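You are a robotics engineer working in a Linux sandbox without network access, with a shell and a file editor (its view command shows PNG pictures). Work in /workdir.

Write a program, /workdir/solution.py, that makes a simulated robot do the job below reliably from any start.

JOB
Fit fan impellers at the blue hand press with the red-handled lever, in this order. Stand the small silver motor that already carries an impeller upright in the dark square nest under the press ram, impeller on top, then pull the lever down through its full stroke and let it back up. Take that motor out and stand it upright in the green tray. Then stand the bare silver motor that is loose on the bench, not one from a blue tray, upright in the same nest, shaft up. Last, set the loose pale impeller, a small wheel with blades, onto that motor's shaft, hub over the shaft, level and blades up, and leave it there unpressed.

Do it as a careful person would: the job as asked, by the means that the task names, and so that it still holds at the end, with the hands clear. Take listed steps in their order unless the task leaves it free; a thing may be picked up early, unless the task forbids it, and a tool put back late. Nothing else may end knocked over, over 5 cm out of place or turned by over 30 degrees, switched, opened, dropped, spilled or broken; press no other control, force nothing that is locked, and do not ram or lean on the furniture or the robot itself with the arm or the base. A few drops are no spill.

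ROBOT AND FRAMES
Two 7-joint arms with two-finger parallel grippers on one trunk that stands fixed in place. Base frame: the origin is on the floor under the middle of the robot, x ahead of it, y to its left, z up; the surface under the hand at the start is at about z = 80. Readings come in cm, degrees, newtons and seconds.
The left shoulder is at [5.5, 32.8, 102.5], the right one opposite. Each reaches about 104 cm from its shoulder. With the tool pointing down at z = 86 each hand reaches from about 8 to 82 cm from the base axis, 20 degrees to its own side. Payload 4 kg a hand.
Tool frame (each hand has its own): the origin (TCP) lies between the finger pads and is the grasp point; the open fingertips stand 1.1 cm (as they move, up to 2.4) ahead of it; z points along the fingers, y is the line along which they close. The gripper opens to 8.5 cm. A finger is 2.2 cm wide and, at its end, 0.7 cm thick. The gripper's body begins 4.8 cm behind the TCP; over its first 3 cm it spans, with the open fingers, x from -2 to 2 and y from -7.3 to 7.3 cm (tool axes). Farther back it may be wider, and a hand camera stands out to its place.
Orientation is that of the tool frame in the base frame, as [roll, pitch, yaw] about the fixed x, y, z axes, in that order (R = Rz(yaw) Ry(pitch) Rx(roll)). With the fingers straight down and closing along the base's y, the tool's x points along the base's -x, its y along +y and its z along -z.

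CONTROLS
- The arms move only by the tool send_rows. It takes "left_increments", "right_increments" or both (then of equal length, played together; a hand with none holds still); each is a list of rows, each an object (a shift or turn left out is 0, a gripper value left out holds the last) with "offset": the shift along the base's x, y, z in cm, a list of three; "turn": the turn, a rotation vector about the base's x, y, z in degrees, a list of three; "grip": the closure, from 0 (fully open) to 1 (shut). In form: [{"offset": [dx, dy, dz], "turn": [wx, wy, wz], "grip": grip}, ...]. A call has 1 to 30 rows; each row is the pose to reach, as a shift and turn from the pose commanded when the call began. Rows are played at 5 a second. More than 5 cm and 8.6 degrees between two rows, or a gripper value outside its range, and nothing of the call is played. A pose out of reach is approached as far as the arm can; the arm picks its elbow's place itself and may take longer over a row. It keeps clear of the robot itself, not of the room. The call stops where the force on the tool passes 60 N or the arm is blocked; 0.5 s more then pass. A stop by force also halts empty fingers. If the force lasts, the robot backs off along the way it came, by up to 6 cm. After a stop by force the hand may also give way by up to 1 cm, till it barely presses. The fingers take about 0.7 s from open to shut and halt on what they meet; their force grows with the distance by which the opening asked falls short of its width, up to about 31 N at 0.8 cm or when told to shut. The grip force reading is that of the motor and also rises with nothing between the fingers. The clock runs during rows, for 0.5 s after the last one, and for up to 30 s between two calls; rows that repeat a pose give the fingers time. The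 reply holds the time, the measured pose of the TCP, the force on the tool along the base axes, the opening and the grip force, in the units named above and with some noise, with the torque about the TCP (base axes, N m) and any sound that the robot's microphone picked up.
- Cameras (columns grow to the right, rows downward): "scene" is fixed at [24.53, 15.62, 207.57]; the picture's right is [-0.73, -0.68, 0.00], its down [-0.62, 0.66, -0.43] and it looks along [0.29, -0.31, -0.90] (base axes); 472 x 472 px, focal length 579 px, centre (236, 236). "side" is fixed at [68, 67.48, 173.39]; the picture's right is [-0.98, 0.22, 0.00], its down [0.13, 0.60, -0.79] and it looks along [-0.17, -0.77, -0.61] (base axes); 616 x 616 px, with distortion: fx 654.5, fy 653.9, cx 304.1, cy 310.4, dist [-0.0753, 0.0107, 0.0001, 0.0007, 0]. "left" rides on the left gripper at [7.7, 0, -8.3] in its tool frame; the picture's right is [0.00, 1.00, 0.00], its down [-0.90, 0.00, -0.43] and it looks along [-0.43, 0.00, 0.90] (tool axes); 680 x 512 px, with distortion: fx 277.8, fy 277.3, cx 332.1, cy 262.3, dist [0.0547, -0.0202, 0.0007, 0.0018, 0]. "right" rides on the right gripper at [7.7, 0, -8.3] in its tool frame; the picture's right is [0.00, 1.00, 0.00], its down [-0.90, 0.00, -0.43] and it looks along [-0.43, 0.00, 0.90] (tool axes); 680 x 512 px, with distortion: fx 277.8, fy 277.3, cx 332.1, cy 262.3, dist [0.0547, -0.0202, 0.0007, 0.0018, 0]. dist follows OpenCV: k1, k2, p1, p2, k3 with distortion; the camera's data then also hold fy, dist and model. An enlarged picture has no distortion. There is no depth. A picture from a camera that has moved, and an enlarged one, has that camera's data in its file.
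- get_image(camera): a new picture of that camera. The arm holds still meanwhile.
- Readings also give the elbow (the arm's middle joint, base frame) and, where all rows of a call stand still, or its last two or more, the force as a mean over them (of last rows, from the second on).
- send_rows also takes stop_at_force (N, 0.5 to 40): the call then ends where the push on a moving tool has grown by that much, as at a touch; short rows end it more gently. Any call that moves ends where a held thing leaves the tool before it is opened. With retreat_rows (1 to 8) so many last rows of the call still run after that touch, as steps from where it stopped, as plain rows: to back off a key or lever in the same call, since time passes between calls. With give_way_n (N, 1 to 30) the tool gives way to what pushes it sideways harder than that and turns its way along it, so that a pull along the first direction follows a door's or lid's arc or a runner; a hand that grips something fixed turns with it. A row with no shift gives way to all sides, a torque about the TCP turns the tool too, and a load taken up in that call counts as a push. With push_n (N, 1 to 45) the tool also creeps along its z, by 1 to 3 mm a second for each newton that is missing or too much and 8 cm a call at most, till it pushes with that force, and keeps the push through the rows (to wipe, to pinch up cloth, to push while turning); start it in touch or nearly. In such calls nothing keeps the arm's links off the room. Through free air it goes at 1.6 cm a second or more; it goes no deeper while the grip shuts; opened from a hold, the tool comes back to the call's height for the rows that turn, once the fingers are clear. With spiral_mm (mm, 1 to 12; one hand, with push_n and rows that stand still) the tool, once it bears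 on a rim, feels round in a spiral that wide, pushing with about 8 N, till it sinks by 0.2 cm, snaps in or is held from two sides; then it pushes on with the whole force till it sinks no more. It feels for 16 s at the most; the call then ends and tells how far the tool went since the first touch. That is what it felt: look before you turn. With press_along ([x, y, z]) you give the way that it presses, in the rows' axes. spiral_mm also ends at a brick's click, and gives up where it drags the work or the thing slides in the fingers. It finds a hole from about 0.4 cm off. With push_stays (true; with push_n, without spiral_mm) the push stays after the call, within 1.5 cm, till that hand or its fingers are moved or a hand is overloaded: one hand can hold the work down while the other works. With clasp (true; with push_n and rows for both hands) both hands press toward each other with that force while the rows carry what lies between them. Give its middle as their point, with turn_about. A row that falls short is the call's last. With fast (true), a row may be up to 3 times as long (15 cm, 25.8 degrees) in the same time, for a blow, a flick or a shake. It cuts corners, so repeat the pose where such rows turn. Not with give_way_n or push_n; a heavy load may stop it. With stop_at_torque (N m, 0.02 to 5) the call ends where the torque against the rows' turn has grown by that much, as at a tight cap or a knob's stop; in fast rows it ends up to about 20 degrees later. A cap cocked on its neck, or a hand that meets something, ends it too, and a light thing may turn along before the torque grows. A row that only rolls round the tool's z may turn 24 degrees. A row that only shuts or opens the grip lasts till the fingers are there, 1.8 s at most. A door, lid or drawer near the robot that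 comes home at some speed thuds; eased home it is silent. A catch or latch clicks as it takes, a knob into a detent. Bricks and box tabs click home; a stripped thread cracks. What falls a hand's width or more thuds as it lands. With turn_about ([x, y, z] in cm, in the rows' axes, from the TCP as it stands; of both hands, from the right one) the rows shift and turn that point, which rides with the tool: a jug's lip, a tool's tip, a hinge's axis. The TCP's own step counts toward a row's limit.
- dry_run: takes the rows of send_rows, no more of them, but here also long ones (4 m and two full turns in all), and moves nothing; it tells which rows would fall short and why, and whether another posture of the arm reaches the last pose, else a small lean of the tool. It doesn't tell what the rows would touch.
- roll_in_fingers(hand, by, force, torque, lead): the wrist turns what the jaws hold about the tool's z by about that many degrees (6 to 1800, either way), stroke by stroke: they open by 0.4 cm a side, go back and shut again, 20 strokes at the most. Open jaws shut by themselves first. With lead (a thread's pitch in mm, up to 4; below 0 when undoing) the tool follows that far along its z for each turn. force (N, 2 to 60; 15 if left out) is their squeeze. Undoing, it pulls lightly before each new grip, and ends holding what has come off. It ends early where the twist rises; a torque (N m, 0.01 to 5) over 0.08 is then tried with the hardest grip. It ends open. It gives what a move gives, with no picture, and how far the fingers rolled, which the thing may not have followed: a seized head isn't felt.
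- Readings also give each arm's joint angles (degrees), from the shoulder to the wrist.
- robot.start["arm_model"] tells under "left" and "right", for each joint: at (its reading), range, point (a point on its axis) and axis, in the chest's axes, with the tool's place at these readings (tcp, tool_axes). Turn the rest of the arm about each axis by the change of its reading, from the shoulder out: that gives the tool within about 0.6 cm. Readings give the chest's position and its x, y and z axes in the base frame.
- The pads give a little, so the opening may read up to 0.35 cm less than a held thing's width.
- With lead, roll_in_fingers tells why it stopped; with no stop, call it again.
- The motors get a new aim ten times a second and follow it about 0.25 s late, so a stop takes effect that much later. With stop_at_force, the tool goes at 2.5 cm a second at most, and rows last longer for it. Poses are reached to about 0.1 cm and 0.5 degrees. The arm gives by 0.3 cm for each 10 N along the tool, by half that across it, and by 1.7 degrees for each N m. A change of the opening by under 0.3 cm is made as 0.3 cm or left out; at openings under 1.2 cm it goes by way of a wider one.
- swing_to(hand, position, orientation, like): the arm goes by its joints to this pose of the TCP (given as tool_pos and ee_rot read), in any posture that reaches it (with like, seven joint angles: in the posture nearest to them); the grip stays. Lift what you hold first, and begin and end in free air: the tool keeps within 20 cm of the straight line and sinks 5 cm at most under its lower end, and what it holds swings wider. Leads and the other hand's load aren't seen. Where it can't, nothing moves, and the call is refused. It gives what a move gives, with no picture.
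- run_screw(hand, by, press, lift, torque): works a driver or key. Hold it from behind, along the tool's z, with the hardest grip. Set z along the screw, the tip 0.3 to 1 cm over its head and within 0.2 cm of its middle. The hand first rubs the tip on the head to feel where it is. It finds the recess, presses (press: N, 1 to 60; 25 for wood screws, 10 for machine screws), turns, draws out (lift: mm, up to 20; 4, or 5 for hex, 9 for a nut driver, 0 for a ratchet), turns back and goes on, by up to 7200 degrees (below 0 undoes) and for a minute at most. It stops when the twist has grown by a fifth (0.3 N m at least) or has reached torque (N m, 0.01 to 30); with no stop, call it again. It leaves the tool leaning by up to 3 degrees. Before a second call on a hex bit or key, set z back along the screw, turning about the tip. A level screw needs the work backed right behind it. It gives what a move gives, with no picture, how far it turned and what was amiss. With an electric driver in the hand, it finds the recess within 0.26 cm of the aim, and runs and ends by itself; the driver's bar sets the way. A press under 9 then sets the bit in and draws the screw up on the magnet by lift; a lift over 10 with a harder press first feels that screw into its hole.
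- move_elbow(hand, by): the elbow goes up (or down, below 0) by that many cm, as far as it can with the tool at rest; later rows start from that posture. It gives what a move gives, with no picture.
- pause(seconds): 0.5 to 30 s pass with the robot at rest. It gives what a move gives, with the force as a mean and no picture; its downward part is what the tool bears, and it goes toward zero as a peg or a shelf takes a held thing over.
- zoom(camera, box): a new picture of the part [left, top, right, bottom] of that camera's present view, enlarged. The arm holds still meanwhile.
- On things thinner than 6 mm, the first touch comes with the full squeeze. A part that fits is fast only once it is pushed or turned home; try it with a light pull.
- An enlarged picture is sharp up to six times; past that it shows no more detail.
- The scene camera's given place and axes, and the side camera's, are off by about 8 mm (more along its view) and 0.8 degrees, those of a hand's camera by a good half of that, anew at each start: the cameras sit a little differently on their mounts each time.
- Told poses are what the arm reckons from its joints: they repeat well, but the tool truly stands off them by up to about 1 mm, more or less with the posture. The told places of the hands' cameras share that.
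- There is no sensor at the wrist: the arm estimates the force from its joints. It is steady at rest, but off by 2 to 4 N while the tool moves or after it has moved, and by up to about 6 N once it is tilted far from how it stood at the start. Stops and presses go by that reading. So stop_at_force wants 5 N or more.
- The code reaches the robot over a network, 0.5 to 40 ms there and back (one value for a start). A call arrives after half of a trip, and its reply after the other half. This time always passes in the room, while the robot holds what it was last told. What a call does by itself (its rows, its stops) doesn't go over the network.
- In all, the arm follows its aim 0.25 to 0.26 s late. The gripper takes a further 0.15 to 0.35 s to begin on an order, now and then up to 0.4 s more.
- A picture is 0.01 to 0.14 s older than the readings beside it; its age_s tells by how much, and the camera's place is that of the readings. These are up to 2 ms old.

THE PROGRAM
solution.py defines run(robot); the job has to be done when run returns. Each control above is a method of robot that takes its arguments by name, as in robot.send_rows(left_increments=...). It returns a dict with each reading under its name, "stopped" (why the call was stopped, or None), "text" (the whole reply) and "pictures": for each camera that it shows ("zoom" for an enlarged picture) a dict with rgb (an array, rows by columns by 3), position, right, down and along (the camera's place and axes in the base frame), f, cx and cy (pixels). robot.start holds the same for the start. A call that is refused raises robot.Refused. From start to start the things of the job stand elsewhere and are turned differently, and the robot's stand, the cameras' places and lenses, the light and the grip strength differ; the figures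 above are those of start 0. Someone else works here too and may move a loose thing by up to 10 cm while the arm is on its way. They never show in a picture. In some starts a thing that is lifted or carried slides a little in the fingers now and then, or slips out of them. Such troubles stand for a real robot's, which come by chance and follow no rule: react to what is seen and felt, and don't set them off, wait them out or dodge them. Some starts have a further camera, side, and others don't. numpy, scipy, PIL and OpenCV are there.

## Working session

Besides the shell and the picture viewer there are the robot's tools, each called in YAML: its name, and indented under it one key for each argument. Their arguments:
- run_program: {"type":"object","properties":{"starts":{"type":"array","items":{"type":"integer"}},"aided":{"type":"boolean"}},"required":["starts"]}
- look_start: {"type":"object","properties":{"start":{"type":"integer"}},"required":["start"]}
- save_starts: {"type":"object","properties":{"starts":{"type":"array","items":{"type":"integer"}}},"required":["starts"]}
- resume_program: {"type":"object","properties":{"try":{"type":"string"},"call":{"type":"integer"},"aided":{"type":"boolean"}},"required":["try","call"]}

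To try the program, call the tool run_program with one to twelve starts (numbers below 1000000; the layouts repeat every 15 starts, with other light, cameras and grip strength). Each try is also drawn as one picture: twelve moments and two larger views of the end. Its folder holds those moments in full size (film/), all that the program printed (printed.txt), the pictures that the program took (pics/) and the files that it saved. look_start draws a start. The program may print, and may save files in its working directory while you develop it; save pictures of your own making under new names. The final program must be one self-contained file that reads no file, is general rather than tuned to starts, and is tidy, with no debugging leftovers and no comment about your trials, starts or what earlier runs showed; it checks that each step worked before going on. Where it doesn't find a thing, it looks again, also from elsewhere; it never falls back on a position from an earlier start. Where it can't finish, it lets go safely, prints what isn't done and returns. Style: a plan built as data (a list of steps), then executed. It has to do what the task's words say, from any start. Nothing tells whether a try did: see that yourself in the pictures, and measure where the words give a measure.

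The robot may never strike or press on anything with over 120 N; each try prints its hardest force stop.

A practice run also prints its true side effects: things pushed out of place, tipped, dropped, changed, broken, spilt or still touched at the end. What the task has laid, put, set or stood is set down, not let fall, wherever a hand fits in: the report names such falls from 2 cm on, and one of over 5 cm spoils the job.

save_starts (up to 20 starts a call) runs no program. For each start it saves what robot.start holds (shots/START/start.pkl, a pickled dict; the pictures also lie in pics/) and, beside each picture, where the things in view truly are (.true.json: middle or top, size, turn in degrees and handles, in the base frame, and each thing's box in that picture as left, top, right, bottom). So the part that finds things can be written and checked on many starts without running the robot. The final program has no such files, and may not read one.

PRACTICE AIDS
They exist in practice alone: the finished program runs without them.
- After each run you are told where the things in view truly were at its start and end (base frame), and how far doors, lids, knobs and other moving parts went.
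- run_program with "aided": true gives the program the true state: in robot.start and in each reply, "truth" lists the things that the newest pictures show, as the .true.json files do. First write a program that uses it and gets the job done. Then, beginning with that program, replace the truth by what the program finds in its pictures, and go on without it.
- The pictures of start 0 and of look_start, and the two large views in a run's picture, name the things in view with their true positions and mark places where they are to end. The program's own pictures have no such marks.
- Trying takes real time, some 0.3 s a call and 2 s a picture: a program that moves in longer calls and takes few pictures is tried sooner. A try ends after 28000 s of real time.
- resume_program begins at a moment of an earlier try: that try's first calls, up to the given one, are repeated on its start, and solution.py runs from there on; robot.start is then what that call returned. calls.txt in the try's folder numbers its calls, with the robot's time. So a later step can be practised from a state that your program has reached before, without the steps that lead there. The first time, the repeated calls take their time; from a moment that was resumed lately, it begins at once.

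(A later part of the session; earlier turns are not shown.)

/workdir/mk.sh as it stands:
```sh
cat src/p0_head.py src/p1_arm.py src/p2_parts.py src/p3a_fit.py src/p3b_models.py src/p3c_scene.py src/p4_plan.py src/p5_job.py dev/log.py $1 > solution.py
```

```bash
cd /workdir && sh mk.sh && python -c "import solution" && cat dev/drops.py dev/coverage.py dev/shots.py dev/trouble.py
```

```text
"""Resting poses of parts that slip out somewhere on their planned way (own rough model)."""
import sys; sys.path.insert(0,'/workdir/dev')
from coverage import *
import mujoco
from scipy.spatial.transform import Rotation as Rot
RUNS=[f'027_start{n}' for n in range(64,74)]+[f'028_start{n}' for n in range(75,79)]+['030_start89']
def box(pose,x0,x1,y0,y1,z0,z1):
    c=pose.place([(x0+x1)/2,(y0+y1)/2,(z0+z1)/2])/100
    return f'<geom type="box" pos="{c[0]} {c[1]} {c[2]}" size="{(x1-x0)/200} {(y1-y0)/200} {(z1-z0)/200}" euler="0 0 {pose.yaw}"/>'
def cyl(r,a,b,m): return f'<geom type="cylinder" pos="0 0 {(a+b)/200}" size="{r/100} {(b-a)/200}" mass="{m}"/>'
def world(sc,kind):
    p=sc.press; g=[f'<geom type="plane" size="3 3 .1" pos="0 0 {sc.level/100}"/>',box(p,-6.1,14.85,-8,8,-3.8,-1.2),box(p,-5.7,14.4,-7.6,7.6,-1.2,-.8),box(p,-2.6,2.6,-2.6,2.6,-.8,0),box(p,6.7,14,-3.2,3.2,-.8,17)]
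    for s in(-1,1): g+=[box(p,-2.65,2.65,*sorted([s*2.13,s*2.65]),0,.5),box(p,*sorted([s*2.13,s*2.65]),-2.65,2.65,0,.5)]
    t=sc.tray; g+=[box(t,-12,12,-8.5,8.5,0,.4)]
    for s in(-1,1): g+=[box(t,-12.2,12.2,*sorted([s*8.1,s*8.7]),0,2.9),box(t,*sorted([s*11.6,s*12.2]),-8.7,8.7,0,2.9)]
    if kind is S.WHEEL:
        q=p.at/100; g+=[f'<geom type="cylinder" pos="{q[0]} {q[1]} {q[2]+.019}" size=".014 .019"/>',f'<geom type="cylinder" pos="{q[0]} {q[1]} {q[2]+.045}" size=".0013 .008"/>']
    b=[] if kind is S.WHEEL else [cyl(1.4,0,3.8,.06),cyl(.13,3.8,5.3,.001),'<geom type="box" pos="0 0 .022" size=".0148 .003 .005" mass=".0001"/>']
    if kind.wheel is not None: b+=[cyl(2.59,kind.wheel,kind.wheel+.2,.003),cyl(2.48,kind.wheel+.2,kind.wheel+1.35,.003),cyl(.49,kind.wheel,kind.wheel+1.55,.001)]
    return mujoco.MjModel.from_xml_string('<mujoco><option timestep="0.001"><flag multiccd="enable"/></option><default><geom condim="6" friction="0.6 0.003 0.0003" solref="0.004 1"/></default><worldbody>'+''.join(g)+'<body><freejoint/>'+''.join(b)+'</body></worldbody></mujoco>')
def prepared(run,kind):
    job=base(run); sc=job.scene; order=[S.FITTED,S.PRESSED,S.BARE,S.WHEEL].index(kind)
    if order>0: sc.parts.pop(S.FITTED,None)
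    if kind is S.PRESSED: sc.parts[kind]=S.standing(sc.press.at)
    if kind is S.WHEEL: sc.parts[S.BARE]=S.standing(sc.press.at)
    return job
def sample(a):
    run,name,n=a; kind=KINDS[name]; job=prepared(run,kind); sc=job.scene
    place={S.PRESSED:S.Tray(),S.WHEEL:S.Shaft()}.get(kind,S.Nest())
    try: g,y,s=job.choose(kind,place)
    except S.NoWay: return []
    start=g.tool(np.r_[sc.parts[kind].at,y]); path=job.carrying_way(S.Room(sc,without=kind),kind,g,start,s,place)
    way=[start,*path]
    if kind is S.WHEEL: e=g.tool(s)+[0,0,.8,0]; way+=[np.r_[path[-1][:2],e[2:]],e]
    way=np.array(way); d=np.r_[0,np.cumsum(np.linalg.norm(np.diff(way[:,:3],axis=0),axis=1))]
    m=world(sc,kind); rng=np.random.default_rng(int(run[-2:])); out=[]
    for _ in range(n):
        t=rng.uniform(1.5,d[-1]); P,Q=(np.array([np.interp(u,d,c) for c in way.T]) for u in(t-.5,t)); h=S.heading(Q[3]); side=np.cross(S.UP,h)
        R=S.turn(side*rng.uniform(-10,45)+h*rng.normal()*3)@S.turn(rng.uniform(0,360)*S.UP); pivot=Q[:3]+g.back*h-rng.uniform(0,1)*S.UP
        data=mujoco.MjData(m); data.qpos[:3]=(pivot-R@(g.up*S.UP))/100; data.qpos[3:]=Rot.from_matrix(R).as_quat()[[3,0,1,2]]
        data.qvel[:3]=(Q-P)[:3]/.5*.09; data.qvel[3:]=R.T@(side*rng.normal(1,3)+h*rng.normal())
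        mujoco.mj_forward(m,data)
        if data.ncon and data.contact.dist.min()<-.002: continue
        mujoco.mj_step(m,data,3000)
        out.append((run,name,data.qpos[:3]*100,Rot.from_quat(data.qpos[[4,5,6,3]]).as_matrix()))
    return out
if __name__=='__main__':
    res=sum(Pool(2).map(sample,[(r,k.name,20) for r in RUNS for k in (S.FITTED,S.PRESSED,S.BARE,S.WHEEL)]),[])
    pickle.dump(res,open('/workdir/dev/drops.pkl','wb'))
    from collections import Counter
    for k in (S.FITTED,S.PRESSED,S.BARE,S.WHEEL):
        c=Counter()
        for run,name,at,R in res:
            if name==k.name:
                p=S.Pose(at,R); z=p.place(k.bulk[-1][2]/2*S.UP)[2]; low=p.place(np.vstack([S.ring(r,h,24) for r,*hs in k.bulk for h in hs]))[:,2].min()
                c[('high' if low>82 else 'low',int(round(p.lean/10)*10))]+=1
        print(k.name,sum(c.values()),sorted(c.items()))
import sys,time,pickle,os; sys.path.insert(0,'/workdir/dev')
from room_dbg import *
from multiprocessing import Pool
RUNS=[f'027_start{n}' for n in range(64,74)]+[f'028_start{n}' for n in range(75,79)]
def base(run):
    f=f'/workdir/v/base_{run}.pkl'
    if not os.path.exists(f):
        t=[int(l.split()[0]) for l in open(f'/workdir/runs/{run}/log.txt') if 'DONE look' in l][0]
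        sc,_=scene_at(run,(0,t+.6)); s=[s for s in shots(run) if s['time']>t+1][0]
        pickle.dump((s,sc.bench,sc.clutter),open(f,'wb'))
    s,bench,clutter=pickle.load(open(f,'rb'))
    job=S.Job(R); sc=job.scene; sc.bench,sc.clutter=bench,clutter; sc.press,sc.tray=S.Pose(*s['press']),S.Pose(*s['tray'])
    sc.parts={KINDS[k]:S.Pose(*v) for k,v in s['parts'].items()}
    return job
def one(a):
    run,name,seed=a; job=base(run); sc=job.scene; kind=KINDS[name]; rng=np.random.default_rng(seed); up=kind.upright
    first=sc.press.at if up is S.PRESSED else sc.parts[up].at; last=sc.tray.at if up is S.PRESSED else sc.press.at
    for k in ([S.FITTED] if up is not S.FITTED else [])+[up]: sc.parts.pop(k,None)
    room=S.Room(sc)
    for _ in range(200):
        at=first+rng.uniform(0,1)*(last-first)+rng.normal(size=3)*[3.5,3.5,0]; at[2]=sc.ground(kind,at[None])[0]; pose=S.standing(at,rng.uniform(-180,180))
        pts=pose.carry(kind.rest).place(np.vstack([S.ring(r,z,12) for r,a_,b_ in up.bulk for z in np.linspace(a_,b_,3)]))
        cells=tuple(np.array([S.cell_of(p) for p in pts]).T)
        if (room.floor[cells]<pts[:,2]+0.4).all() and sc.bench[cells].all(): break
    sc.parts[kind]=pose; where='plate' if at[2]>sc.level+2 else 'tray' if at[2]>sc.level+0.2 else 'bench'
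    t=time.time()
    for turn_up in (True,False):
        try: g,y,s=job.choose(kind,S.Clearing(at,kind,turn_up)); return where,(round(g.tilt),g.turn),run,sc.press.local(at).round(1),round(pose.yaw),time.time()-t
        except S.NoWay: pass
    return where,None,run,sc.press.local(at).round(1),round(pose.yaw),time.time()-t
if __name__=='__main__':
    for r in RUNS: base(r)
    name,n=sys.argv[1],int(sys.argv[2])
    res=Pool(2).map(one,[(r,name,100*i+j) for i,r in enumerate(RUNS) for j in range(n)])
    from collections import Counter
    for w in ('bench','tray','plate'): print(w,sum(r[1] is not None for r in res if r[0]==w),'/',sum(r[0]==w for r in res))
    print(Counter(r[1] and r[1][0] for r in res),'max time',max(r[-1] for r in res))
    for r in res:
        if r[1] is None: print(r[0],r[2][-2:],r[3],r[4],end=' | ')
import sys,glob,json,os,pickle
sys.path.insert(0,'/workdir')
import numpy as np, cv2
import solution as S
def shots(run):
    f=open(f'/workdir/runs/{run}/shots.pkl','rb'); out=[]
    while True:
        try: out.append(pickle.load(f))
        except EOFError: break
    fs=[f for f in sorted(glob.glob(f'/workdir/runs/{run}/pics/*.png'),key=lambda f:int(os.path.basename(f).split('_')[0])) if not os.path.basename(f).startswith('000')]
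    fs=fs[len(fs)-len(out):]
    for s,f in zip(out,fs): s['file']=f
    return out
KINDS={k.name:k for k in (S.FITTED,S.PRESSED,S.BARE,S.WHEEL,*S.FALLEN)}
def load(s):
    d=json.load(open(s['file'].replace('.png','.json'))); d['rgb']=cv2.imread(s['file'])[...,::-1]
    tool=S.Pose(*s['tool'])
    pic=S.Picture(d,S.Pose(*s['camera']),[(S.gripper_model(s['opening']),tool)])
    class A: side='left'; pose=tool
    class R: start={'pictures':{'left':None}}
    sc=S.Scene(R,A); sc.press=s['press'] and S.Pose(*s['press']); sc.tray=s['tray'] and S.Pose(*s['tray'])
    sc.parts={KINDS[k]:S.Pose(*v) for k,v in s['parts'].items()}
    sc.mounting=tool.relative(pic.camera); sc.picture=lambda *a,**k:pic
    return pic,sc,d
def tiles(images,cols,H,out='/workdir/v/t.png'):
    ims=[cv2.resize(i,(H,H)) for i in images]
    while len(ims)%cols: ims.append(np.zeros_like(ims[0]))
    cv2.imwrite(out,np.vstack([np.hstack(ims[i:i+cols]) for i in range(0,len(ims),cols)]))
def label(im,text):
    im=np.ascontiguousarray(im); cv2.putText(im,text,(6,28),cv2.FONT_HERSHEY_SIMPLEX,0.9*im.shape[0]/512,(0,255,255),2); return im
import sys,pickle; sys.path.insert(0,'/workdir/dev')
from shots import *
def troubles(run):
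    f=open(f'/workdir/runs/{run}/troubles.pkl','rb'); out=[]
    while True:
        try: out.append(pickle.load(f))
        except EOFError: return out
def job_at(t):
    class R: start={**t['model'],**t['reply'],'time':t['time'],'pictures':{'left':None}}
    job=S.Job(R); sc=job.scene
    sc.press=S.Pose(*t['press']); sc.tray=t['tray'] and S.Pose(*t['tray']); sc.parts={KINDS[k]:S.Pose(*v) for k,v in t['parts'].items()}; sc.loose=list(sc.parts)
    sc.bench,sc.clutter=(np.unpackbits(t[k]).reshape(S.MAP_SHAPE)>0 for k in ('bench','clutter'))
    return job
def roompic(sc):
    room=S.Room(sc); im=np.zeros(S.MAP_SHAPE+(3,),np.uint8); im[sc.bench]=(0,80,0)
    f=np.where(np.isfinite(room.floor),np.clip((room.floor-80)*12+60,0,255),0); im[...,2]=f; im[np.isfinite(room.ceiling),0]=200
    return im[::-1,::-1]
```

run_program:
  starts: [100,101,102,103,104,105,106,107,108,109,110,111]

```text
start 100: the program ran to its end; ended at 221 s after 142 calls; force stops 0; side effects: none; picture: runs/035_start100/film.png
truly, at the start (base frame, cm): motor with loose impeller middle [53.3, 8.0, 82.6], turned 56.0 degrees; arbor press nest top [68.0, 8.0, 83.8], turned -90.0 degrees; arbor press lever middle [74.5, 2.0, 116.3], turned to -0.0 degrees (shut 0.0, open 100.0); passed tray top [49.6, -43.7, 80.4], turned -164.0 degrees; untested small motor middle [34.4, -13.2, 82.6], turned -100.0 degrees; unchecked impeller middle [51.3, -14.2, 80.8], turned 22.0 degrees; motor tester ram middle [70.0, -25.0, 103.9], slid to 0.0 (shut 0.0, open 8.5); passed tray middle [49.6, -43.7, 81.5], turned -164.0 degrees; arbor press ram middle [68.0, 8.0, 106.5], slid to -0.0 (shut 0.0, open 6.0); impeller middle [53.3, 8.0, 85.5], slid to 0.0 (shut 0.0, open 0.5);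 motor tester power switch middle [67.5, -37.7, 84.8], turned to 0.0 degrees (shut 0.0, open 70.0); motor tester start button middle [68.1, -43.0, 84.5], slid to -0.0 (shut 0.0, open 0.4); motor reject tray middle [40.0, -64.4, 82.5], turned 0.0 degrees
truly, at the end (base frame, cm): motor with loose impeller middle [56.3, -36.7, 83.0], turned 11.0 degrees; arbor press nest top [68.0, 8.0, 83.8], turned -90.0 degrees; arbor press lever middle [74.5, 2.0, 116.3], turned to -0.0 degrees (shut 0.0, open 100.0); passed tray top [49.6, -43.7, 80.4], turned -164.0 degrees; untested small motor middle [67.9, 8.0, 86.4], turned -11.0 degrees; unchecked impeller middle [67.9, 8.0, 89.9], turned 35.0 degrees; arbor press ram middle [68.0, 8.0, 106.5], slid to 0.0 (shut 0.0, open 6.0); motor tester ram middle [70.0, -25.0, 103.9], slid to 0.0 (shut 0.0, open 8.5); motor bench tools drawer middle [42.0, -18.0, 69.0], slid to 0.0 (shut 0.0, open 35.2); motor reject tray middle [40.0, -64.4, 82.5], turned 0.0 degrees
truly, parts that move: arbor press lever turns from 0 (shut) to 100 (open) degrees: -0 at the start, -0 to 100 on the way, -0 at the end; motor tester ram slides from 0 (shut) to 85 (open) mm: 0 at the start, 0 to 0 on the way, 0 at the end; arbor press ram slides from 0 (shut) to 60 (open) mm: -0 at the start, -0 to 60 on the way, 0 at the end; impeller slides from 0 (shut) to 5 (open) mm: 0 at the start, 0 to 5 on the way, 5 at the end; motor tester power switch turns from 0 (shut) to 70 (open) degrees: 0 at the start, 0 to 0 on the way, 0 at the end; motor tester start button slides from 0 (shut) to 4 (open) mm: -0 at the start, -0 to -0 on the way, -0 at the end; impeller balancer power switch turns from 0 (shut) to 70 (open) degrees: 0 at the start, 0 to 0 on the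 way, 0 at the end; motor bench tools drawer slides from 0 (shut) to 352 (open) mm: 0 at the start, 0 to 0 on the way, 0 at the end
The job is done.

start 101: the program ran to its end; ended at 290 s after 184 calls; force stops 0; side effects: none; picture: runs/035_start101/film.png
truly, at the start (base frame, cm): motor with loose impeller middle [54.9, 22.8, 82.6], turned 72.0 degrees; arbor press nest top [68.0, 8.0, 83.8], turned -90.0 degrees; arbor press lever middle [74.5, 2.0, 116.3], turned to -0.0 degrees (shut 0.0, open 100.0); passed tray top [39.5, -21.6, 80.4], turned 87.0 degrees; untested small motor middle [54.5, 16.0, 82.6], turned -14.0 degrees; unchecked impeller middle [40.7, -1.4, 80.8], turned 124.0 degrees; impeller middle [54.9, 22.8, 85.5], slid to 0.0 (shut 0.0, open 0.5); motor reject tray middle [40.0, -47.3, 82.5], turned 0.0 degrees; passed tray middle [39.5, -21.6, 81.5], turned 87.0 degrees; motor tester ram middle [70.0, -25.0, 103.9], slid to 0.0 (shut 0.0, open 8.5); arbor press ram middle [68.0, 8.0, 106.5], slid to -0.0 (shut 0.0, open 6.0); motor tester power switch middle [67.5, -37.7, 84.8], turned to 0.0 degrees (shut 0.0, open 70.0); motor tester start button middle [68.1, -43.0, 84.5], slid to -0.0 (shut 0.0, open 0.4)
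truly, at the end (base frame, cm): motor with loose impeller middle [42.8, -25.9, 83.0], turned 63.0 degrees; arbor press nest top [68.0, 8.0, 83.8], turned -90.0 degrees; arbor press lever middle [74.5, 2.0, 116.3], turned to -0.0 degrees (shut 0.0, open 100.0); passed tray top [39.5, -21.6, 80.4], turned 87.0 degrees; untested small motor middle [68.0, 8.1, 86.4], turned -53.0 degrees; unchecked impeller middle [68.0, 8.1, 89.9], turned -159.0 degrees; arbor press ram middle [68.0, 8.0, 106.5], slid to 0.0 (shut 0.0, open 6.0); passed tray middle [39.5, -21.6, 81.5], turned 87.0 degrees; motor tester ram middle [70.0, -25.0, 103.9], slid to 0.0 (shut 0.0, open 8.5); impeller middle [42.8, -25.9, 85.4], slid to 0.5 (shut 0.0, open 0.5); motor bench tools drawer middle [42.0, -18.0, 69.0], slid to 0.0 (shut 0.0, open 35.2); to check tray middle [38.0, -72.3, 81.5], turned -90.0 degrees; motor reject tray middle [40.0, -47.3, 82.5], turned 0.0 degrees
truly, parts that move: arbor press lever turns from 0 (shut) to 100 (open) degrees: -0 at the start, -0 to 100 on the way, -0 at the end; impeller slides from 0 (shut) to 5 (open) mm: 0 at the start, 0 to 5 on the way, 5 at the end; motor tester ram slides from 0 (shut) to 85 (open) mm: 0 at the start, 0 to 0 on the way, 0 at the end; arbor press ram slides from 0 (shut) to 60 (open) mm: -0 at the start, -0 to 60 on the way, 0 at the end; motor tester power switch turns from 0 (shut) to 70 (open) degrees: 0 at the start, 0 to 0 on the way, 0 at the end; motor tester start button slides from 0 (shut) to 4 (open) mm: -0 at the start, -0 to -0 on the way, -0 at the end; impeller balancer power switch turns from 0 (shut) to 70 (open) degrees: 0 at the start, 0 to 0 on the way, 0 at the end; motor bench tools drawer slides from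 0 (shut) to 352 (open) mm: 0 at the start, 0 to 0 on the way, 0 at the end
The job is done.

start 102: the program ran to its end; ended at 235 s after 144 calls; force stops 0; side effects: none; picture: runs/035_start102/film.png
truly, at the start (base frame, cm): motor with loose impeller middle [48.7, 25.9, 82.6], turned 24.0 degrees; arbor press nest top [68.0, 13.0, 83.8], turned -90.0 degrees; arbor press lever middle [74.5, 7.0, 116.3], turned to -0.0 degrees (shut 0.0, open 100.0); passed tray top [41.3, -24.1, 80.4], turned -95.0 degrees; untested small motor middle [51.1, 32.9, 82.6], turned -143.0 degrees; unchecked impeller middle [41.4, -5.9, 80.8], turned -26.0 degrees; impeller middle [48.7, 25.9, 85.5], slid to 0.0 (shut 0.0, open 0.5); passed tray middle [41.3, -24.1, 81.5], turned -95.0 degrees; motor reject tray middle [40.0, -46.2, 82.5], turned 0.0 degrees; motor tester ram middle [70.0, -20.0, 103.9], slid to 0.0 (shut 0.0, open 8.5); arbor press ram middle [68.0, 13.0, 106.5], slid to -0.0 (shut 0.0, open 6.0); motor tester power switch middle [67.5, -32.7, 84.8], turned to 0.0 degrees (shut 0.0, open 70.0); motor tester start button middle [68.1, -38.0, 84.5], slid to -0.0 (shut 0.0, open 0.4)
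truly, at the end (base frame, cm): motor with loose impeller middle [43.0, -28.5, 83.0], turned -21.0 degrees; arbor press nest top [68.0, 13.0, 83.8], turned -90.0 degrees; arbor press lever middle [74.5, 7.0, 116.3], turned to -0.0 degrees (shut 0.0, open 100.0); passed tray top [41.3, -24.1, 80.4], turned -94.0 degrees; untested small motor middle [68.0, 12.9, 86.4], turned -163.0 degrees; unchecked impeller middle [67.9, 12.9, 89.9], turned 46.0 degrees; arbor press ram middle [68.0, 13.0, 106.5], slid to 0.0 (shut 0.0, open 6.0); motor tester ram middle [70.0, -20.0, 103.9], slid to 0.0 (shut 0.0, open 8.5); to check tray middle [38.0, -71.2, 81.5], turned -90.0 degrees; motor bench tools drawer middle [42.0, -13.0, 69.0], slid to 0.0 (shut 0.0, open 35.2); motor reject tray middle [40.0, -46.2, 82.5], turned 0.0 degrees; passed tray middle [41.3, -24.1, 81.5], turned -94.0 degrees
truly, parts that move: arbor press lever turns from 0 (shut) to 100 (open) degrees: -0 at the start, -0 to 100 on the way, -0 at the end; impeller slides from 0 (shut) to 5 (open) mm: 0 at the start, 0 to 5 on the way, 5 at the end; motor tester ram slides from 0 (shut) to 85 (open) mm: 0 at the start, 0 to 0 on the way, 0 at the end; arbor press ram slides from 0 (shut) to 60 (open) mm: -0 at the start, -0 to 60 on the way, 0 at the end; motor tester power switch turns from 0 (shut) to 70 (open) degrees: 0 at the start, 0 to 0 on the way, 0 at the end; motor tester start button slides from 0 (shut) to 4 (open) mm: -0 at the start, -0 to -0 on the way, -0 at the end; impeller balancer power switch turns from 0 (shut) to 70 (open) degrees: 0 at the start, 0 to 0 on the way, 0 at the end; motor bench tools drawer slides from 0 (shut) to 352 (open) mm: 0 at the start, 0 to 0 on the way, 0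 at the end
The job is done.

start 103: the program ran to its end; ended at 221 s after 144 calls; force stops 0; side effects: none; picture: runs/035_start103/film.png
truly, at the start (base frame, cm): motor with loose impeller middle [69.9, 17.5, 82.6], turned 60.0 degrees; arbor press nest top [78.0, 18.0, 83.8], turned -90.0 degrees; arbor press lever middle [84.5, 12.0, 116.3], turned to -0.0 degrees (shut 0.0, open 100.0); passed tray top [46.5, -20.0, 80.4], turned -168.0 degrees; untested small motor middle [63.2, 6.7, 82.6], turned -164.0 degrees; unchecked impeller middle [54.9, 1.1, 80.8], turned 97.0 degrees; motor reject tray middle [50.0, -41.2, 82.5], turned 0.0 degrees; passed tray middle [46.5, -20.0, 81.5], turned -168.0 degrees; arbor press ram middle [78.0, 18.0, 106.5], slid to -0.0 (shut 0.0, open 6.0)
truly, at the end (base frame, cm): motor with loose impeller middle [54.5, -17.7, 83.0], turned 53.0 degrees; arbor press nest top [78.0, 18.0, 83.8], turned -90.0 degrees; arbor press lever middle [84.5, 12.0, 116.3], turned to -0.0 degrees (shut 0.0, open 100.0); passed tray top [46.5, -20.0, 80.4], turned -169.0 degrees; untested small motor middle [78.0, 18.0, 86.4], turned -162.0 degrees; unchecked impeller middle [77.9, 18.0, 89.9], turned 99.0 degrees; arbor press ram middle [78.0, 18.0, 106.5], slid to 0.0 (shut 0.0, open 6.0); motor tester ram middle [80.0, -15.0, 103.9], slid to 0.0 (shut 0.0, open 8.5); motor bench tools drawer middle [52.0, -8.0, 69.0], slid to 0.0 (shut 0.0, open 35.2); impeller middle [54.5, -17.7, 85.4], slid to 0.5 (shut 0.0, open 0.5)
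truly, parts that move: arbor press lever turns from 0 (shut) to 100 (open) degrees: -0 at the start, -0 to 100 on the way, -0 at the end; arbor press ram slides from 0 (shut) to 60 (open) mm: -0 at the start, -0 to 60 on the way, 0 at the end; impeller balancer power switch turns from 0 (shut) to 70 (open) degrees: 0 at the start, 0 to 0 on the way, 0 at the end; impeller slides from 0 (shut) to 5 (open) mm: 0 at the start, 0 to 5 on the way, 5 at the end; motor bench tools drawer slides from 0 (shut) to 352 (open) mm: 0 at the start, 0 to 0 on the way, 0 at the end; motor tester ram slides from 0 (shut) to 85 (open) mm: 0 at the start, 0 to 0 on the way, 0 at the end; motor tester power switch turns from 0 (shut) to 70 (open) degrees: 0 at the start, 0 to 0 on the way, 0 at the end; motor tester start button slides from 0 (shut) to 4 (open) mm: -0 at the start, -0 to -0 on the way, -0 at the end
The job is done.

start 104: the program ran to its end; ended at 221 s after 142 calls; force stops 0; side effects: none; picture: runs/035_start104/film.png
truly, at the start (base frame, cm): motor with loose impeller middle [66.6, 20.7, 82.6], turned -122.0 degrees; arbor press nest top [83.0, 13.0, 83.8], turned -90.0 degrees; arbor press lever middle [89.5, 7.0, 116.3], turned to -0.0 degrees (shut 0.0, open 100.0); passed tray top [57.6, -26.4, 80.4], turned 14.0 degrees; untested small motor middle [54.6, 21.7, 82.6], turned 120.0 degrees; unchecked impeller middle [54.6, -9.0, 80.8], turned 91.0 degrees; passed tray middle [57.6, -26.4, 81.5], turned 14.0 degrees; motor reject tray middle [58.4, -52.0, 82.5], turned 0.0 degrees; impeller middle [66.6, 20.7, 85.5], slid to 0.0 (shut 0.0, open 0.5)
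truly, at the end (base frame, cm): motor with loose impeller middle [66.3, -26.4, 83.0], turned -156.0 degrees; arbor press nest top [83.0, 13.0, 83.8], turned -90.0 degrees; arbor press lever middle [89.5, 7.0, 116.3], turned to -0.0 degrees (shut 0.0, open 100.0); passed tray top [57.6, -26.4, 80.4], turned 14.0 degrees; untested small motor middle [83.0, 13.1, 86.4], turned 111.0 degrees; unchecked impeller middle [82.9, 13.1, 89.9], turned 93.0 degrees; arbor press ram middle [83.0, 13.0, 106.5], slid to 0.0 (shut 0.0, open 6.0); motor tester ram middle [85.0, -20.0, 103.9], slid to 0.0 (shut 0.0, open 8.5); motor bench tools drawer middle [57.0, -13.0, 69.0], slid to 0.0 (shut 0.0, open 35.2); impeller middle [66.3, -26.4, 85.4], slid to 0.5 (shut 0.0, open 0.5)
truly, parts that move: arbor press lever turns from 0 (shut) to 100 (open) degrees: -0 at the start, -0 to 99.9 on the way, -0 at the end; impeller slides from 0 (shut) to 5 (open) mm: 0 at the start, 0 to 5 on the way, 5 at the end; arbor press ram slides from 0 (shut) to 60 (open) mm: -0 at the start, -0 to 59.9 on the way, 0 at the end; motor bench tools drawer slides from 0 (shut) to 352 (open) mm: 0 at the start, 0 to 0 on the way, 0 at the end; motor tester ram slides from 0 (shut) to 85 (open) mm: 0 at the start, 0 to 0 on the way, 0 at the end; motor tester power switch turns from 0 (shut) to 70 (open) degrees: 0 at the start, 0 to 0 on the way, 0 at the end; motor tester start button slides from 0 (shut) to 4 (open) mm: -0 at the start, -0 to -0 on the way, -0 at the end; impeller balancer power switch turns from 0 (shut) to 70 (open) degrees: 0 at the start, 0 to 0 on the way, 0 at the end
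The job is done.

start 105: the program ran to its end; ended at 252 s after 156 calls; force stops 0; side effects: none; picture: runs/035_start105/film.png
truly, at the start (base frame, cm): motor with loose impeller middle [56.9, 0.5, 82.6], turned 3.0 degrees; arbor press nest top [68.0, 3.0, 83.8], turned -90.0 degrees; arbor press lever middle [74.5, -3.0, 116.3], turned to -0.0 degrees (shut 0.0, open 100.0); passed tray top [49.2, -45.5, 80.4], turned -92.0 degrees; untested small motor middle [47.2, -18.0, 82.6], turned 145.0 degrees; unchecked impeller middle [40.6, -13.8, 80.8], turned 82.0 degrees; motor tester ram middle [70.0, -30.0, 103.9], slid to 0.0 (shut 0.0, open 8.5); passed tray middle [49.2, -45.5, 81.5], turned -92.0 degrees; motor tester power switch middle [67.5, -42.7, 84.8], turned to 0.0 degrees (shut 0.0, open 70.0); arbor press ram middle [68.0, 3.0, 106.5], slid to -0.0 (shut 0.0, open 6.0); motor tester start button middle [68.1, -48.0, 84.5], slid to -0.0 (shut 0.0, open 0.4)
truly, at the end (base frame, cm): motor with loose impeller middle [51.2, -51.3, 83.0], turned -55.0 degrees; arbor press nest top [68.0, 3.0, 83.8], turned -90.0 degrees; arbor press lever middle [74.5, -3.0, 116.3], turned to -0.0 degrees (shut 0.0, open 100.0); passed tray top [49.2, -45.5, 80.4], turned -92.0 degrees; untested small motor middle [68.1, 3.1, 86.4], turned 175.0 degrees; unchecked impeller middle [68.1, 3.1, 89.9], turned 149.0 degrees; arbor press ram middle [68.0, 3.0, 106.5], slid to 0.0 (shut 0.0, open 6.0); motor tester ram middle [70.0, -30.0, 103.9], slid to 0.0 (shut 0.0, open 8.5); motor bench tools drawer middle [42.0, -23.0, 69.0], slid to 0.0 (shut 0.0, open 35.2); motor reject tray middle [40.0, -68.3, 82.5], turned 0.0 degrees
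truly, parts that move: arbor press lever turns from 0 (shut) to 100 (open) degrees: -0 at the start, -0 to 100 on the way, -0 at the end; motor tester ram slides from 0 (shut) to 85 (open) mm: 0 at the start, 0 to 0 on the way, 0 at the end; motor tester power switch turns from 0 (shut) to 70 (open) degrees: 0 at the start, 0 to 0 on the way, 0 at the end; arbor press ram slides from 0 (shut) to 60 (open) mm: -0 at the start, -0 to 60 on the way, 0 at the end; motor tester start button slides from 0 (shut) to 4 (open) mm: -0 at the start, -0 to -0 on the way, -0 at the end; impeller balancer power switch turns from 0 (shut) to 70 (open) degrees: 0 at the start, 0 to 0 on the way, 0 at the end; impeller slides from 0 (shut) to 5 (open) mm: 0 at the start, 0 to 5 on the way, 5 at the end; motor bench tools drawer slides from 0 (shut) to 352 (open) mm: 0 at the start, 0 to 0 on the way, 0 at the end
The job is done.

start 106: the program ran to its end; ended at 228 s after 144 calls; force stops 0; side effects: none; picture: runs/035_start106/film.png
truly, at the start (base frame, cm): motor with loose impeller middle [65.6, 19.3, 82.6], turned 137.0 degrees; arbor press nest top [68.0, 8.0, 83.8], turned -90.0 degrees; arbor press lever middle [74.5, 2.0, 116.3], turned to -0.0 degrees (shut 0.0, open 100.0); passed tray top [37.9, -22.1, 80.4], turned 90.0 degrees; untested small motor middle [51.5, 6.1, 82.6], turned 90.0 degrees; unchecked impeller middle [39.9, -3.9, 80.8], turned -77.0 degrees; passed tray middle [37.9, -22.1, 81.5], turned 90.0 degrees; motor reject tray middle [40.0, -48.1, 82.5], turned 0.0 degrees; motor tester ram middle [70.0, -25.0, 103.9], slid to 0.0 (shut 0.0, open 8.5); arbor press ram middle [68.0, 8.0, 106.5], slid to -0.0 (shut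 0.0, open 6.0); motor tester power switch middle [67.5, -37.7, 84.8], turned to 0.0 degrees (shut 0.0, open 70.0); impeller middle [65.6, 19.3, 85.5], slid to 0.0 (shut 0.0, open 0.5); motor tester start button middle [68.1, -43.0, 84.5], slid to -0.0 (shut 0.0, open 0.4)
truly, at the end (base frame, cm): motor with loose impeller middle [40.0, -26.4, 83.0], turned 171.0 degrees; arbor press nest top [68.0, 8.0, 83.8], turned -90.0 degrees; arbor press lever middle [74.5, 2.0, 116.3], turned to -0.0 degrees (shut 0.0, open 100.0); passed tray top [37.9, -22.1, 80.4], turned 90.0 degrees; untested small motor middle [68.1, 8.0, 86.4], turned 130.0 degrees; unchecked impeller middle [68.1, 8.0, 89.9], turned 0.0 degrees; arbor press ram middle [68.0, 8.0, 106.5], slid to 0.0 (shut 0.0, open 6.0); motor tester ram middle [70.0, -25.0, 103.9], slid to 0.0 (shut 0.0, open 8.5); passed tray middle [37.9, -22.1, 81.5], turned 90.0 degrees; motor bench tools drawer middle [42.0, -18.0, 69.0], slid to 0.0 (shut 0.0, open 35.2); to check tray middle [38.0, -73.1, 81.5], turned -90.0 degrees; impeller middle [40.0, -26.4, 85.4], slid to 0.5 (shut 0.0, open 0.5); motor reject tray middle [40.0, -48.1, 82.5], turned 0.0 degrees
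truly, parts that move: arbor press lever turns from 0 (shut) to 100 (open) degrees: -0 at the start, -0 to 100 on the way, -0 at the end; motor tester ram slides from 0 (shut) to 85 (open) mm: 0 at the start, 0 to 0 on the way, 0 at the end; arbor press ram slides from 0 (shut) to 60 (open) mm: -0 at the start, -0 to 60 on the way, 0 at the end; motor tester power switch turns from 0 (shut) to 70 (open) degrees: 0 at the start, 0 to 0 on the way, 0 at the end; impeller slides from 0 (shut) to 5 (open) mm: 0 at the start, 0 to 5 on the way, 5 at the end; motor tester start button slides from 0 (shut) to 4 (open) mm: -0 at the start, -0 to -0 on the way, -0 at the end; impeller balancer power switch turns from 0 (shut) to 70 (open) degrees: 0 at the start, 0 to 0 on the way, 0 at the end; motor bench tools drawer slides from 0 (shut) to 352 (open) mm: 0 at the start, 0 to 0 on the way, 0 at the end
The job is done.

start 107: the program ran to its end; ended at 278 s after 170 calls; force stops 0; side effects: none; picture: runs/035_start107/film.png
truly, at the start (base frame, cm): motor with loose impeller middle [56.8, 9.9, 82.6], turned 165.0 degrees; arbor press nest top [68.0, 3.0, 83.8], turned -90.0 degrees; arbor press lever middle [74.5, -3.0, 116.3], turned to -0.0 degrees (shut 0.0, open 100.0); passed tray top [50.0, -42.3, 80.4], turned -102.0 degrees; untested small motor middle [64.5, -7.0, 82.6], turned 7.0 degrees; unchecked impeller middle [50.0, -22.0, 80.8], turned -64.0 degrees; motor tester ram middle [70.0, -30.0, 103.9], slid to 0.0 (shut 0.0, open 8.5); passed tray middle [50.0, -42.3, 81.5], turned -102.0 degrees; impeller middle [56.8, 9.9, 85.5], slid to 0.0 (shut 0.0, open 0.5); motor tester power switch middle [67.5, -42.7, 84.8],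 turned to 0.0 degrees (shut 0.0, open 70.0); arbor press ram middle [68.0, 3.0, 106.5], slid to -0.0 (shut 0.0, open 6.0); motor tester start button middle [68.1, -48.0, 84.5], slid to -0.0 (shut 0.0, open 0.4)
truly, at the end (base frame, cm): motor with loose impeller middle [52.5, -47.2, 83.0], turned 141.0 degrees; arbor press nest top [68.0, 3.0, 83.8], turned -90.0 degrees; arbor press lever middle [74.5, -3.0, 116.3], turned to -0.0 degrees (shut 0.0, open 100.0); passed tray top [50.0, -42.3, 80.4], turned -102.0 degrees; untested small motor middle [68.0, 3.0, 86.4], turned 13.0 degrees; unchecked impeller middle [67.9, 3.1, 89.9], turned -47.0 degrees; arbor press ram middle [68.0, 3.0, 106.5], slid to 0.0 (shut 0.0, open 6.0); motor tester ram middle [70.0, -30.0, 103.9], slid to 0.0 (shut 0.0, open 8.5); motor bench tools drawer middle [42.0, -23.0, 69.0], slid to 0.0 (shut 0.0, open 35.2); motor reject tray middle [40.0, -68.7, 82.5], turned 0.0 degrees
truly, parts that move: arbor press lever turns from 0 (shut) to 100 (open) degrees: -0 at the start, -0 to 100 on the way, -0 at the end; motor tester ram slides from 0 (shut) to 85 (open) mm: 0 at the start, 0 to 0 on the way, 0 at the end; impeller slides from 0 (shut) to 5 (open) mm: 0 at the start, 0 to 5 on the way, 5 at the end; motor tester power switch turns from 0 (shut) to 70 (open) degrees: 0 at the start, 0 to 0 on the way, 0 at the end; arbor press ram slides from 0 (shut) to 60 (open) mm: -0 at the start, -0 to 60 on the way, 0 at the end; motor tester start button slides from 0 (shut) to 4 (open) mm: -0 at the start, -0 to -0 on the way, -0 at the end; impeller balancer power switch turns from 0 (shut) to 70 (open) degrees: 0 at the start, 0 to 0 on the way, 0 at the end; motor bench tools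 drawer slides from 0 (shut) to 352 (open) mm: 0 at the start, 0 to 0 on the way, 0 at the end
The job is done.

start 108: the program ran to its end; ended at 231 s after 142 calls; force stops 0; side effects: none; picture: runs/035_start108/film.png
truly, at the start (base frame, cm): motor with loose impeller middle [51.6, 8.8, 82.6], turned -58.0 degrees; arbor press nest top [68.0, 8.0, 83.8], turned -90.0 degrees; arbor press lever middle [74.5, 2.0, 116.3], turned to -0.0 degrees (shut 0.0, open 100.0); passed tray top [39.9, -24.6, 80.4], turned -136.0 degrees; untested small motor middle [44.6, 20.5, 82.6], turned 142.0 degrees; unchecked impeller middle [45.3, -3.3, 80.8], turned 5.0 degrees; passed tray middle [39.9, -24.6, 81.5], turned -136.0 degrees; motor tester ram middle [70.0, -25.0, 103.9], slid to 0.0 (shut 0.0, open 8.5); motor reject tray middle [40.0, -51.1, 82.5], turned 0.0 degrees; impeller middle [51.6, 8.8, 85.5], slid to 0.0 (shut 0.0, open 0.5); arbor press ram middle [68.0, 8.0, 106.5], slid to -0.0 (shut 0.0, open 6.0); motor tester power switch middle [67.5, -37.7, 84.8], turned to 0.0 degrees (shut 0.0, open 70.0); motor tester start button middle [68.1, -43.0, 84.5], slid to -0.0 (shut 0.0, open 0.4)
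truly, at the end (base frame, cm): motor with loose impeller middle [38.3, -29.1, 83.0], turned -163.0 degrees; arbor press nest top [68.0, 8.0, 83.8], turned -90.0 degrees; arbor press lever middle [74.5, 2.0, 116.3], turned to -0.0 degrees (shut 0.0, open 100.0); passed tray top [39.9, -24.6, 80.4], turned -136.0 degrees; untested small motor middle [67.9, 8.1, 86.4], turned 117.0 degrees; unchecked impeller middle [67.9, 8.0, 89.9], turned 72.0 degrees; arbor press ram middle [68.0, 8.0, 106.5], slid to 0.0 (shut 0.0, open 6.0); motor tester ram middle [70.0, -25.0, 103.9], slid to 0.0 (shut 0.0, open 8.5); motor bench tools drawer middle [42.0, -18.0, 69.0], slid to 0.0 (shut 0.0, open 35.2); passed tray middle [39.9, -24.6, 81.5], turned -136.0 degrees; motor reject tray middle [40.0, -51.1, 82.5], turned 0.0 degrees; to check tray middle [38.0, -76.1, 81.5], turned -90.0 degrees; impeller middle [38.3, -29.1, 85.4], slid to 0.5 (shut 0.0, open 0.5)
truly, parts that move: arbor press lever turns from 0 (shut) to 100 (open) degrees: -0 at the start, -0 to 100 on the way, -0 at the end; motor tester ram slides from 0 (shut) to 85 (open) mm: 0 at the start, 0 to 0 on the way, 0 at the end; impeller slides from 0 (shut) to 5 (open) mm: 0 at the start, 0 to 5 on the way, 5 at the end; arbor press ram slides from 0 (shut) to 60 (open) mm: -0 at the start, -0 to 60 on the way, 0 at the end; motor tester power switch turns from 0 (shut) to 70 (open) degrees: 0 at the start, 0 to 0 on the way, 0 at the end; motor tester start button slides from 0 (shut) to 4 (open) mm: -0 at the start, -0 to -0 on the way, -0 at the end; impeller balancer power switch turns from 0 (shut) to 70 (open) degrees: 0 at the start, 0 to 0 on the way, 0 at the end; motor bench tools drawer slides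 from 0 (shut) to 352 (open) mm: 0 at the start, 0 to 0 on the way, 0 at the end
The job is done.

start 109: the program ran to its end; ended at 251 s after 164 calls; force stops 0; side effects: none; picture: runs/035_start109/film.png
truly, at the start (base frame, cm): motor with loose impeller middle [59.3, 27.4, 82.6], turned 174.0 degrees; arbor press nest top [68.0, 8.0, 83.8], turned -90.0 degrees; arbor press lever middle [74.5, 2.0, 116.3], turned to -0.0 degrees (shut 0.0, open 100.0); passed tray top [35.1, -25.1, 80.4], turned 153.0 degrees; untested small motor middle [43.4, -8.0, 82.6], turned -25.0 degrees; unchecked impeller middle [50.0, -0.7, 80.8], turned 171.0 degrees; passed tray middle [35.1, -25.1, 81.5], turned 153.0 degrees; motor reject tray middle [40.0, -47.8, 82.5], turned 0.0 degrees; motor tester ram middle [70.0, -25.0, 103.9], slid to 0.0 (shut 0.0, open 8.5); impeller middle [59.3, 27.4, 85.5], slid to 0.0 (shut 0.0, open 0.5); arbor press ram middle [68.0, 8.0, 106.5], slid to -0.0 (shut 0.0, open 6.0); motor tester power switch middle [67.5, -37.7, 84.8], turned to 0.0 degrees (shut 0.0, open 70.0); motor tester start button middle [68.1, -43.0, 84.5], slid to -0.0 (shut 0.0, open 0.4)
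truly, at the end (base frame, cm): motor with loose impeller middle [41.2, -32.0, 83.0], turned 152.0 degrees; arbor press nest top [68.0, 8.0, 83.8], turned -90.0 degrees; arbor press lever middle [74.5, 2.0, 116.3], turned to -0.0 degrees (shut 0.0, open 100.0); passed tray top [35.1, -25.1, 80.4], turned 153.0 degrees; untested small motor middle [68.0, 8.0, 86.4], turned -5.0 degrees; unchecked impeller middle [68.0, 8.0, 89.9], turned 149.0 degrees; arbor press ram middle [68.0, 8.0, 106.5], slid to 0.0 (shut 0.0, open 6.0); motor tester ram middle [70.0, -25.0, 103.9], slid to 0.0 (shut 0.0, open 8.5); motor bench tools drawer middle [42.0, -18.0, 69.0], slid to 0.0 (shut 0.0, open 35.2); passed tray middle [35.1, -25.1, 81.5], turned 153.0 degrees; to check tray middle [38.0, -72.8, 81.5], turned -90.0 degrees; impeller middle [41.2, -32.0, 85.4], slid to 0.5 (shut 0.0, open 0.5); motor reject tray middle [40.0, -47.8, 82.5], turned 0.0 degrees
truly, parts that move: arbor press lever turns from 0 (shut) to 100 (open) degrees: -0 at the start, -0 to 100 on the way, -0 at the end; motor tester ram slides from 0 (shut) to 85 (open) mm: 0 at the start, 0 to 0 on the way, 0 at the end; impeller slides from 0 (shut) to 5 (open) mm: 0 at the start, 0 to 5 on the way, 5 at the end; arbor press ram slides from 0 (shut) to 60 (open) mm: -0 at the start, -0 to 60 on the way, 0 at the end; motor tester power switch turns from 0 (shut) to 70 (open) degrees: 0 at the start, 0 to 0 on the way, 0 at the end; motor tester start button slides from 0 (shut) to 4 (open) mm: -0 at the start, -0 to -0 on the way, -0 at the end; impeller balancer power switch turns from 0 (shut) to 70 (open) degrees: 0 at the start, 0 to 0 on the way, 0 at the end; motor bench tools drawer slides from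 0 (shut) to 352 (open) mm: 0 at the start, 0 to 0 on the way, 0 at the end
Trouble while trying to stand the bare motor in the nest: the arm was stopped: stopped in row 25 (left hand): the held thing left the tool; the commanded pose is now the measured one.
The job is done.

start 110: the program ran to its end; ended at 247 s after 153 calls; force stops 0; side effects: none; picture: runs/035_start110/film.png
truly, at the start (base frame, cm): motor with loose impeller middle [60.0, 19.8, 82.6], turned -91.0 degrees; arbor press nest top [73.0, 13.0, 83.8], turned -90.0 degrees; arbor press lever middle [79.5, 7.0, 116.3], turned to -0.0 degrees (shut 0.0, open 100.0); passed tray top [36.9, -6.4, 80.4], turned 83.0 degrees; untested small motor middle [40.8, 12.5, 82.6], turned 114.0 degrees; unchecked impeller middle [54.9, -0.2, 80.8], turned 118.0 degrees; motor reject tray middle [45.0, -44.3, 82.5], turned 0.0 degrees; impeller middle [60.0, 19.8, 85.5], slid to 0.0 (shut 0.0, open 0.5); motor tester ram middle [75.0, -20.0, 103.9], slid to 0.0 (shut 0.0, open 8.5); arbor press ram middle [73.0, 13.0, 106.5], slid to -0.0 (shut 0.0, open 6.0); passed tray middle [36.9, -6.4, 81.5], turned 83.0 degrees
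truly, at the end (base frame, cm): motor with loose impeller middle [33.8, -14.5, 83.0], turned 171.0 degrees; arbor press nest top [73.0, 13.0, 83.8], turned -90.0 degrees; arbor press lever middle [79.5, 7.0, 116.3], turned to -0.0 degrees (shut 0.0, open 100.0); passed tray top [36.9, -6.4, 80.4], turned 83.0 degrees; untested small motor middle [73.0, 13.0, 86.4], turned -161.0 degrees; unchecked impeller middle [73.0, 13.0, 89.9], turned -151.0 degrees; arbor press ram middle [73.0, 13.0, 106.5], slid to 0.0 (shut 0.0, open 6.0); passed tray middle [36.9, -6.4, 81.5], turned 83.0 degrees; motor tester ram middle [75.0, -20.0, 103.9], slid to 0.0 (shut 0.0, open 8.5); motor bench tools drawer middle [47.0, -13.0, 69.0], slid to 0.0 (shut 0.0, open 35.2); impeller middle [33.8, -14.5, 85.4], slid to 0.5 (shut 0.0, open 0.5); to check tray middle [43.0, -69.3, 81.5], turned -90.0 degrees
truly, parts that move: arbor press lever turns from 0 (shut) to 100 (open) degrees: -0 at the start, -0 to 100 on the way, -0 at the end; impeller slides from 0 (shut) to 5 (open) mm: 0 at the start, 0 to 5 on the way, 5 at the end; motor tester ram slides from 0 (shut) to 85 (open) mm: 0 at the start, 0 to 0 on the way, 0 at the end; arbor press ram slides from 0 (shut) to 60 (open) mm: -0 at the start, -0 to 60 on the way, 0 at the end; impeller balancer power switch turns from 0 (shut) to 70 (open) degrees: 0 at the start, 0 to 0 on the way, 0 at the end; motor bench tools drawer slides from 0 (shut) to 352 (open) mm: 0 at the start, 0 to 0 on the way, 0 at the end; motor tester power switch turns from 0 (shut) to 70 (open) degrees: 0 at the start, 0 to 0 on the way, 0 at the end; motor tester start button slides from 0 (shut) to 4 (open) mm: -0 at the start, -0 to -0 on the way,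 -0 at the end
The job is done.

start 111: the program ran to its end; ended at 234 s after 145 calls; force stops 0; side effects: none; picture: runs/035_start111/film.png
truly, at the start (base frame, cm): motor with loose impeller middle [55.2, 13.2, 82.6], turned -124.0 degrees; arbor press nest top [68.0, 8.0, 83.8], turned -90.0 degrees; arbor press lever middle [74.5, 2.0, 116.3], turned to -0.0 degrees (shut 0.0, open 100.0); passed tray top [43.4, -40.5, 80.4], turned -118.0 degrees; untested small motor middle [45.5, -2.4, 82.6], turned 126.0 degrees; unchecked impeller middle [44.8, -15.0, 80.8], turned -134.0 degrees; passed tray middle [43.4, -40.5, 81.5], turned -118.0 degrees; motor tester ram middle [70.0, -25.0, 103.9], slid to 0.0 (shut 0.0, open 8.5); impeller middle [55.2, 13.2, 85.5], slid to 0.0 (shut 0.0, open 0.5); arbor press ram middle [68.0, 8.0, 106.5], slid to -0.0 (shut 0.0, open 6.0); motor tester power switch middle [67.5, -37.7, 84.8], turned to 0.0 degrees (shut 0.0, open 70.0); motor tester start button middle [68.1, -43.0, 84.5], slid to -0.0 (shut 0.0, open 0.4); motor reject tray middle [40.0, -64.3, 82.5], turned 0.0 degrees
truly, at the end (base frame, cm): motor with loose impeller middle [42.1, -47.6, 83.0], turned 156.0 degrees; arbor press nest top [68.0, 8.0, 83.8], turned -90.0 degrees; arbor press lever middle [74.5, 2.0, 116.3], turned to -0.0 degrees (shut 0.0, open 100.0); passed tray top [43.4, -40.5, 80.4], turned -118.0 degrees; untested small motor middle [68.0, 8.0, 86.4], turned 105.0 degrees; unchecked impeller middle [67.9, 8.0, 89.9], turned -97.0 degrees; arbor press ram middle [68.0, 8.0, 106.5], slid to 0.0 (shut 0.0, open 6.0); motor tester ram middle [70.0, -25.0, 103.9], slid to 0.0 (shut 0.0, open 8.5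); motor bench tools drawer middle [42.0, -18.0, 69.0], slid to 0.0 (shut 0.0, open 35.2); motor reject tray middle [40.0, -64.3, 82.5], turned 0.0 degrees; impeller middle [42.1, -47.6, 85.4], slid to 0.5 (shut 0.0, open 0.5)
truly, parts that move: arbor press lever turns from 0 (shut) to 100 (open) degrees: -0 at the start, -0 to 100 on the way, -0 at the end; motor tester ram slides from 0 (shut) to 85 (open) mm: 0 at the start, 0 to 0 on the way, 0 at the end; impeller slides from 0 (shut) to 5 (open) mm: 0 at the start, 0 to 5 on the way, 5 at the end; arbor press ram slides from 0 (shut) to 60 (open) mm: -0 at the start, -0 to 60 on the way, 0 at the end; motor tester power switch turns from 0 (shut) to 70 (open) degrees: 0 at the start, 0 to 0 on the way, 0 at the end; motor tester start button slides from 0 (shut) to 4 (open) mm: -0 at the start, -0 to -0 on the way, -0 at the end; impeller balancer power switch turns from 0 (shut) to 70 (open) degrees: 0 at the start, 0 to 0 on the way, 0 at the end; motor bench tools drawer slides from 0 (shut) to 352 (open) mm: 0 at the start, 0 to 0 on the way, 0 at the end
The job is done.
```

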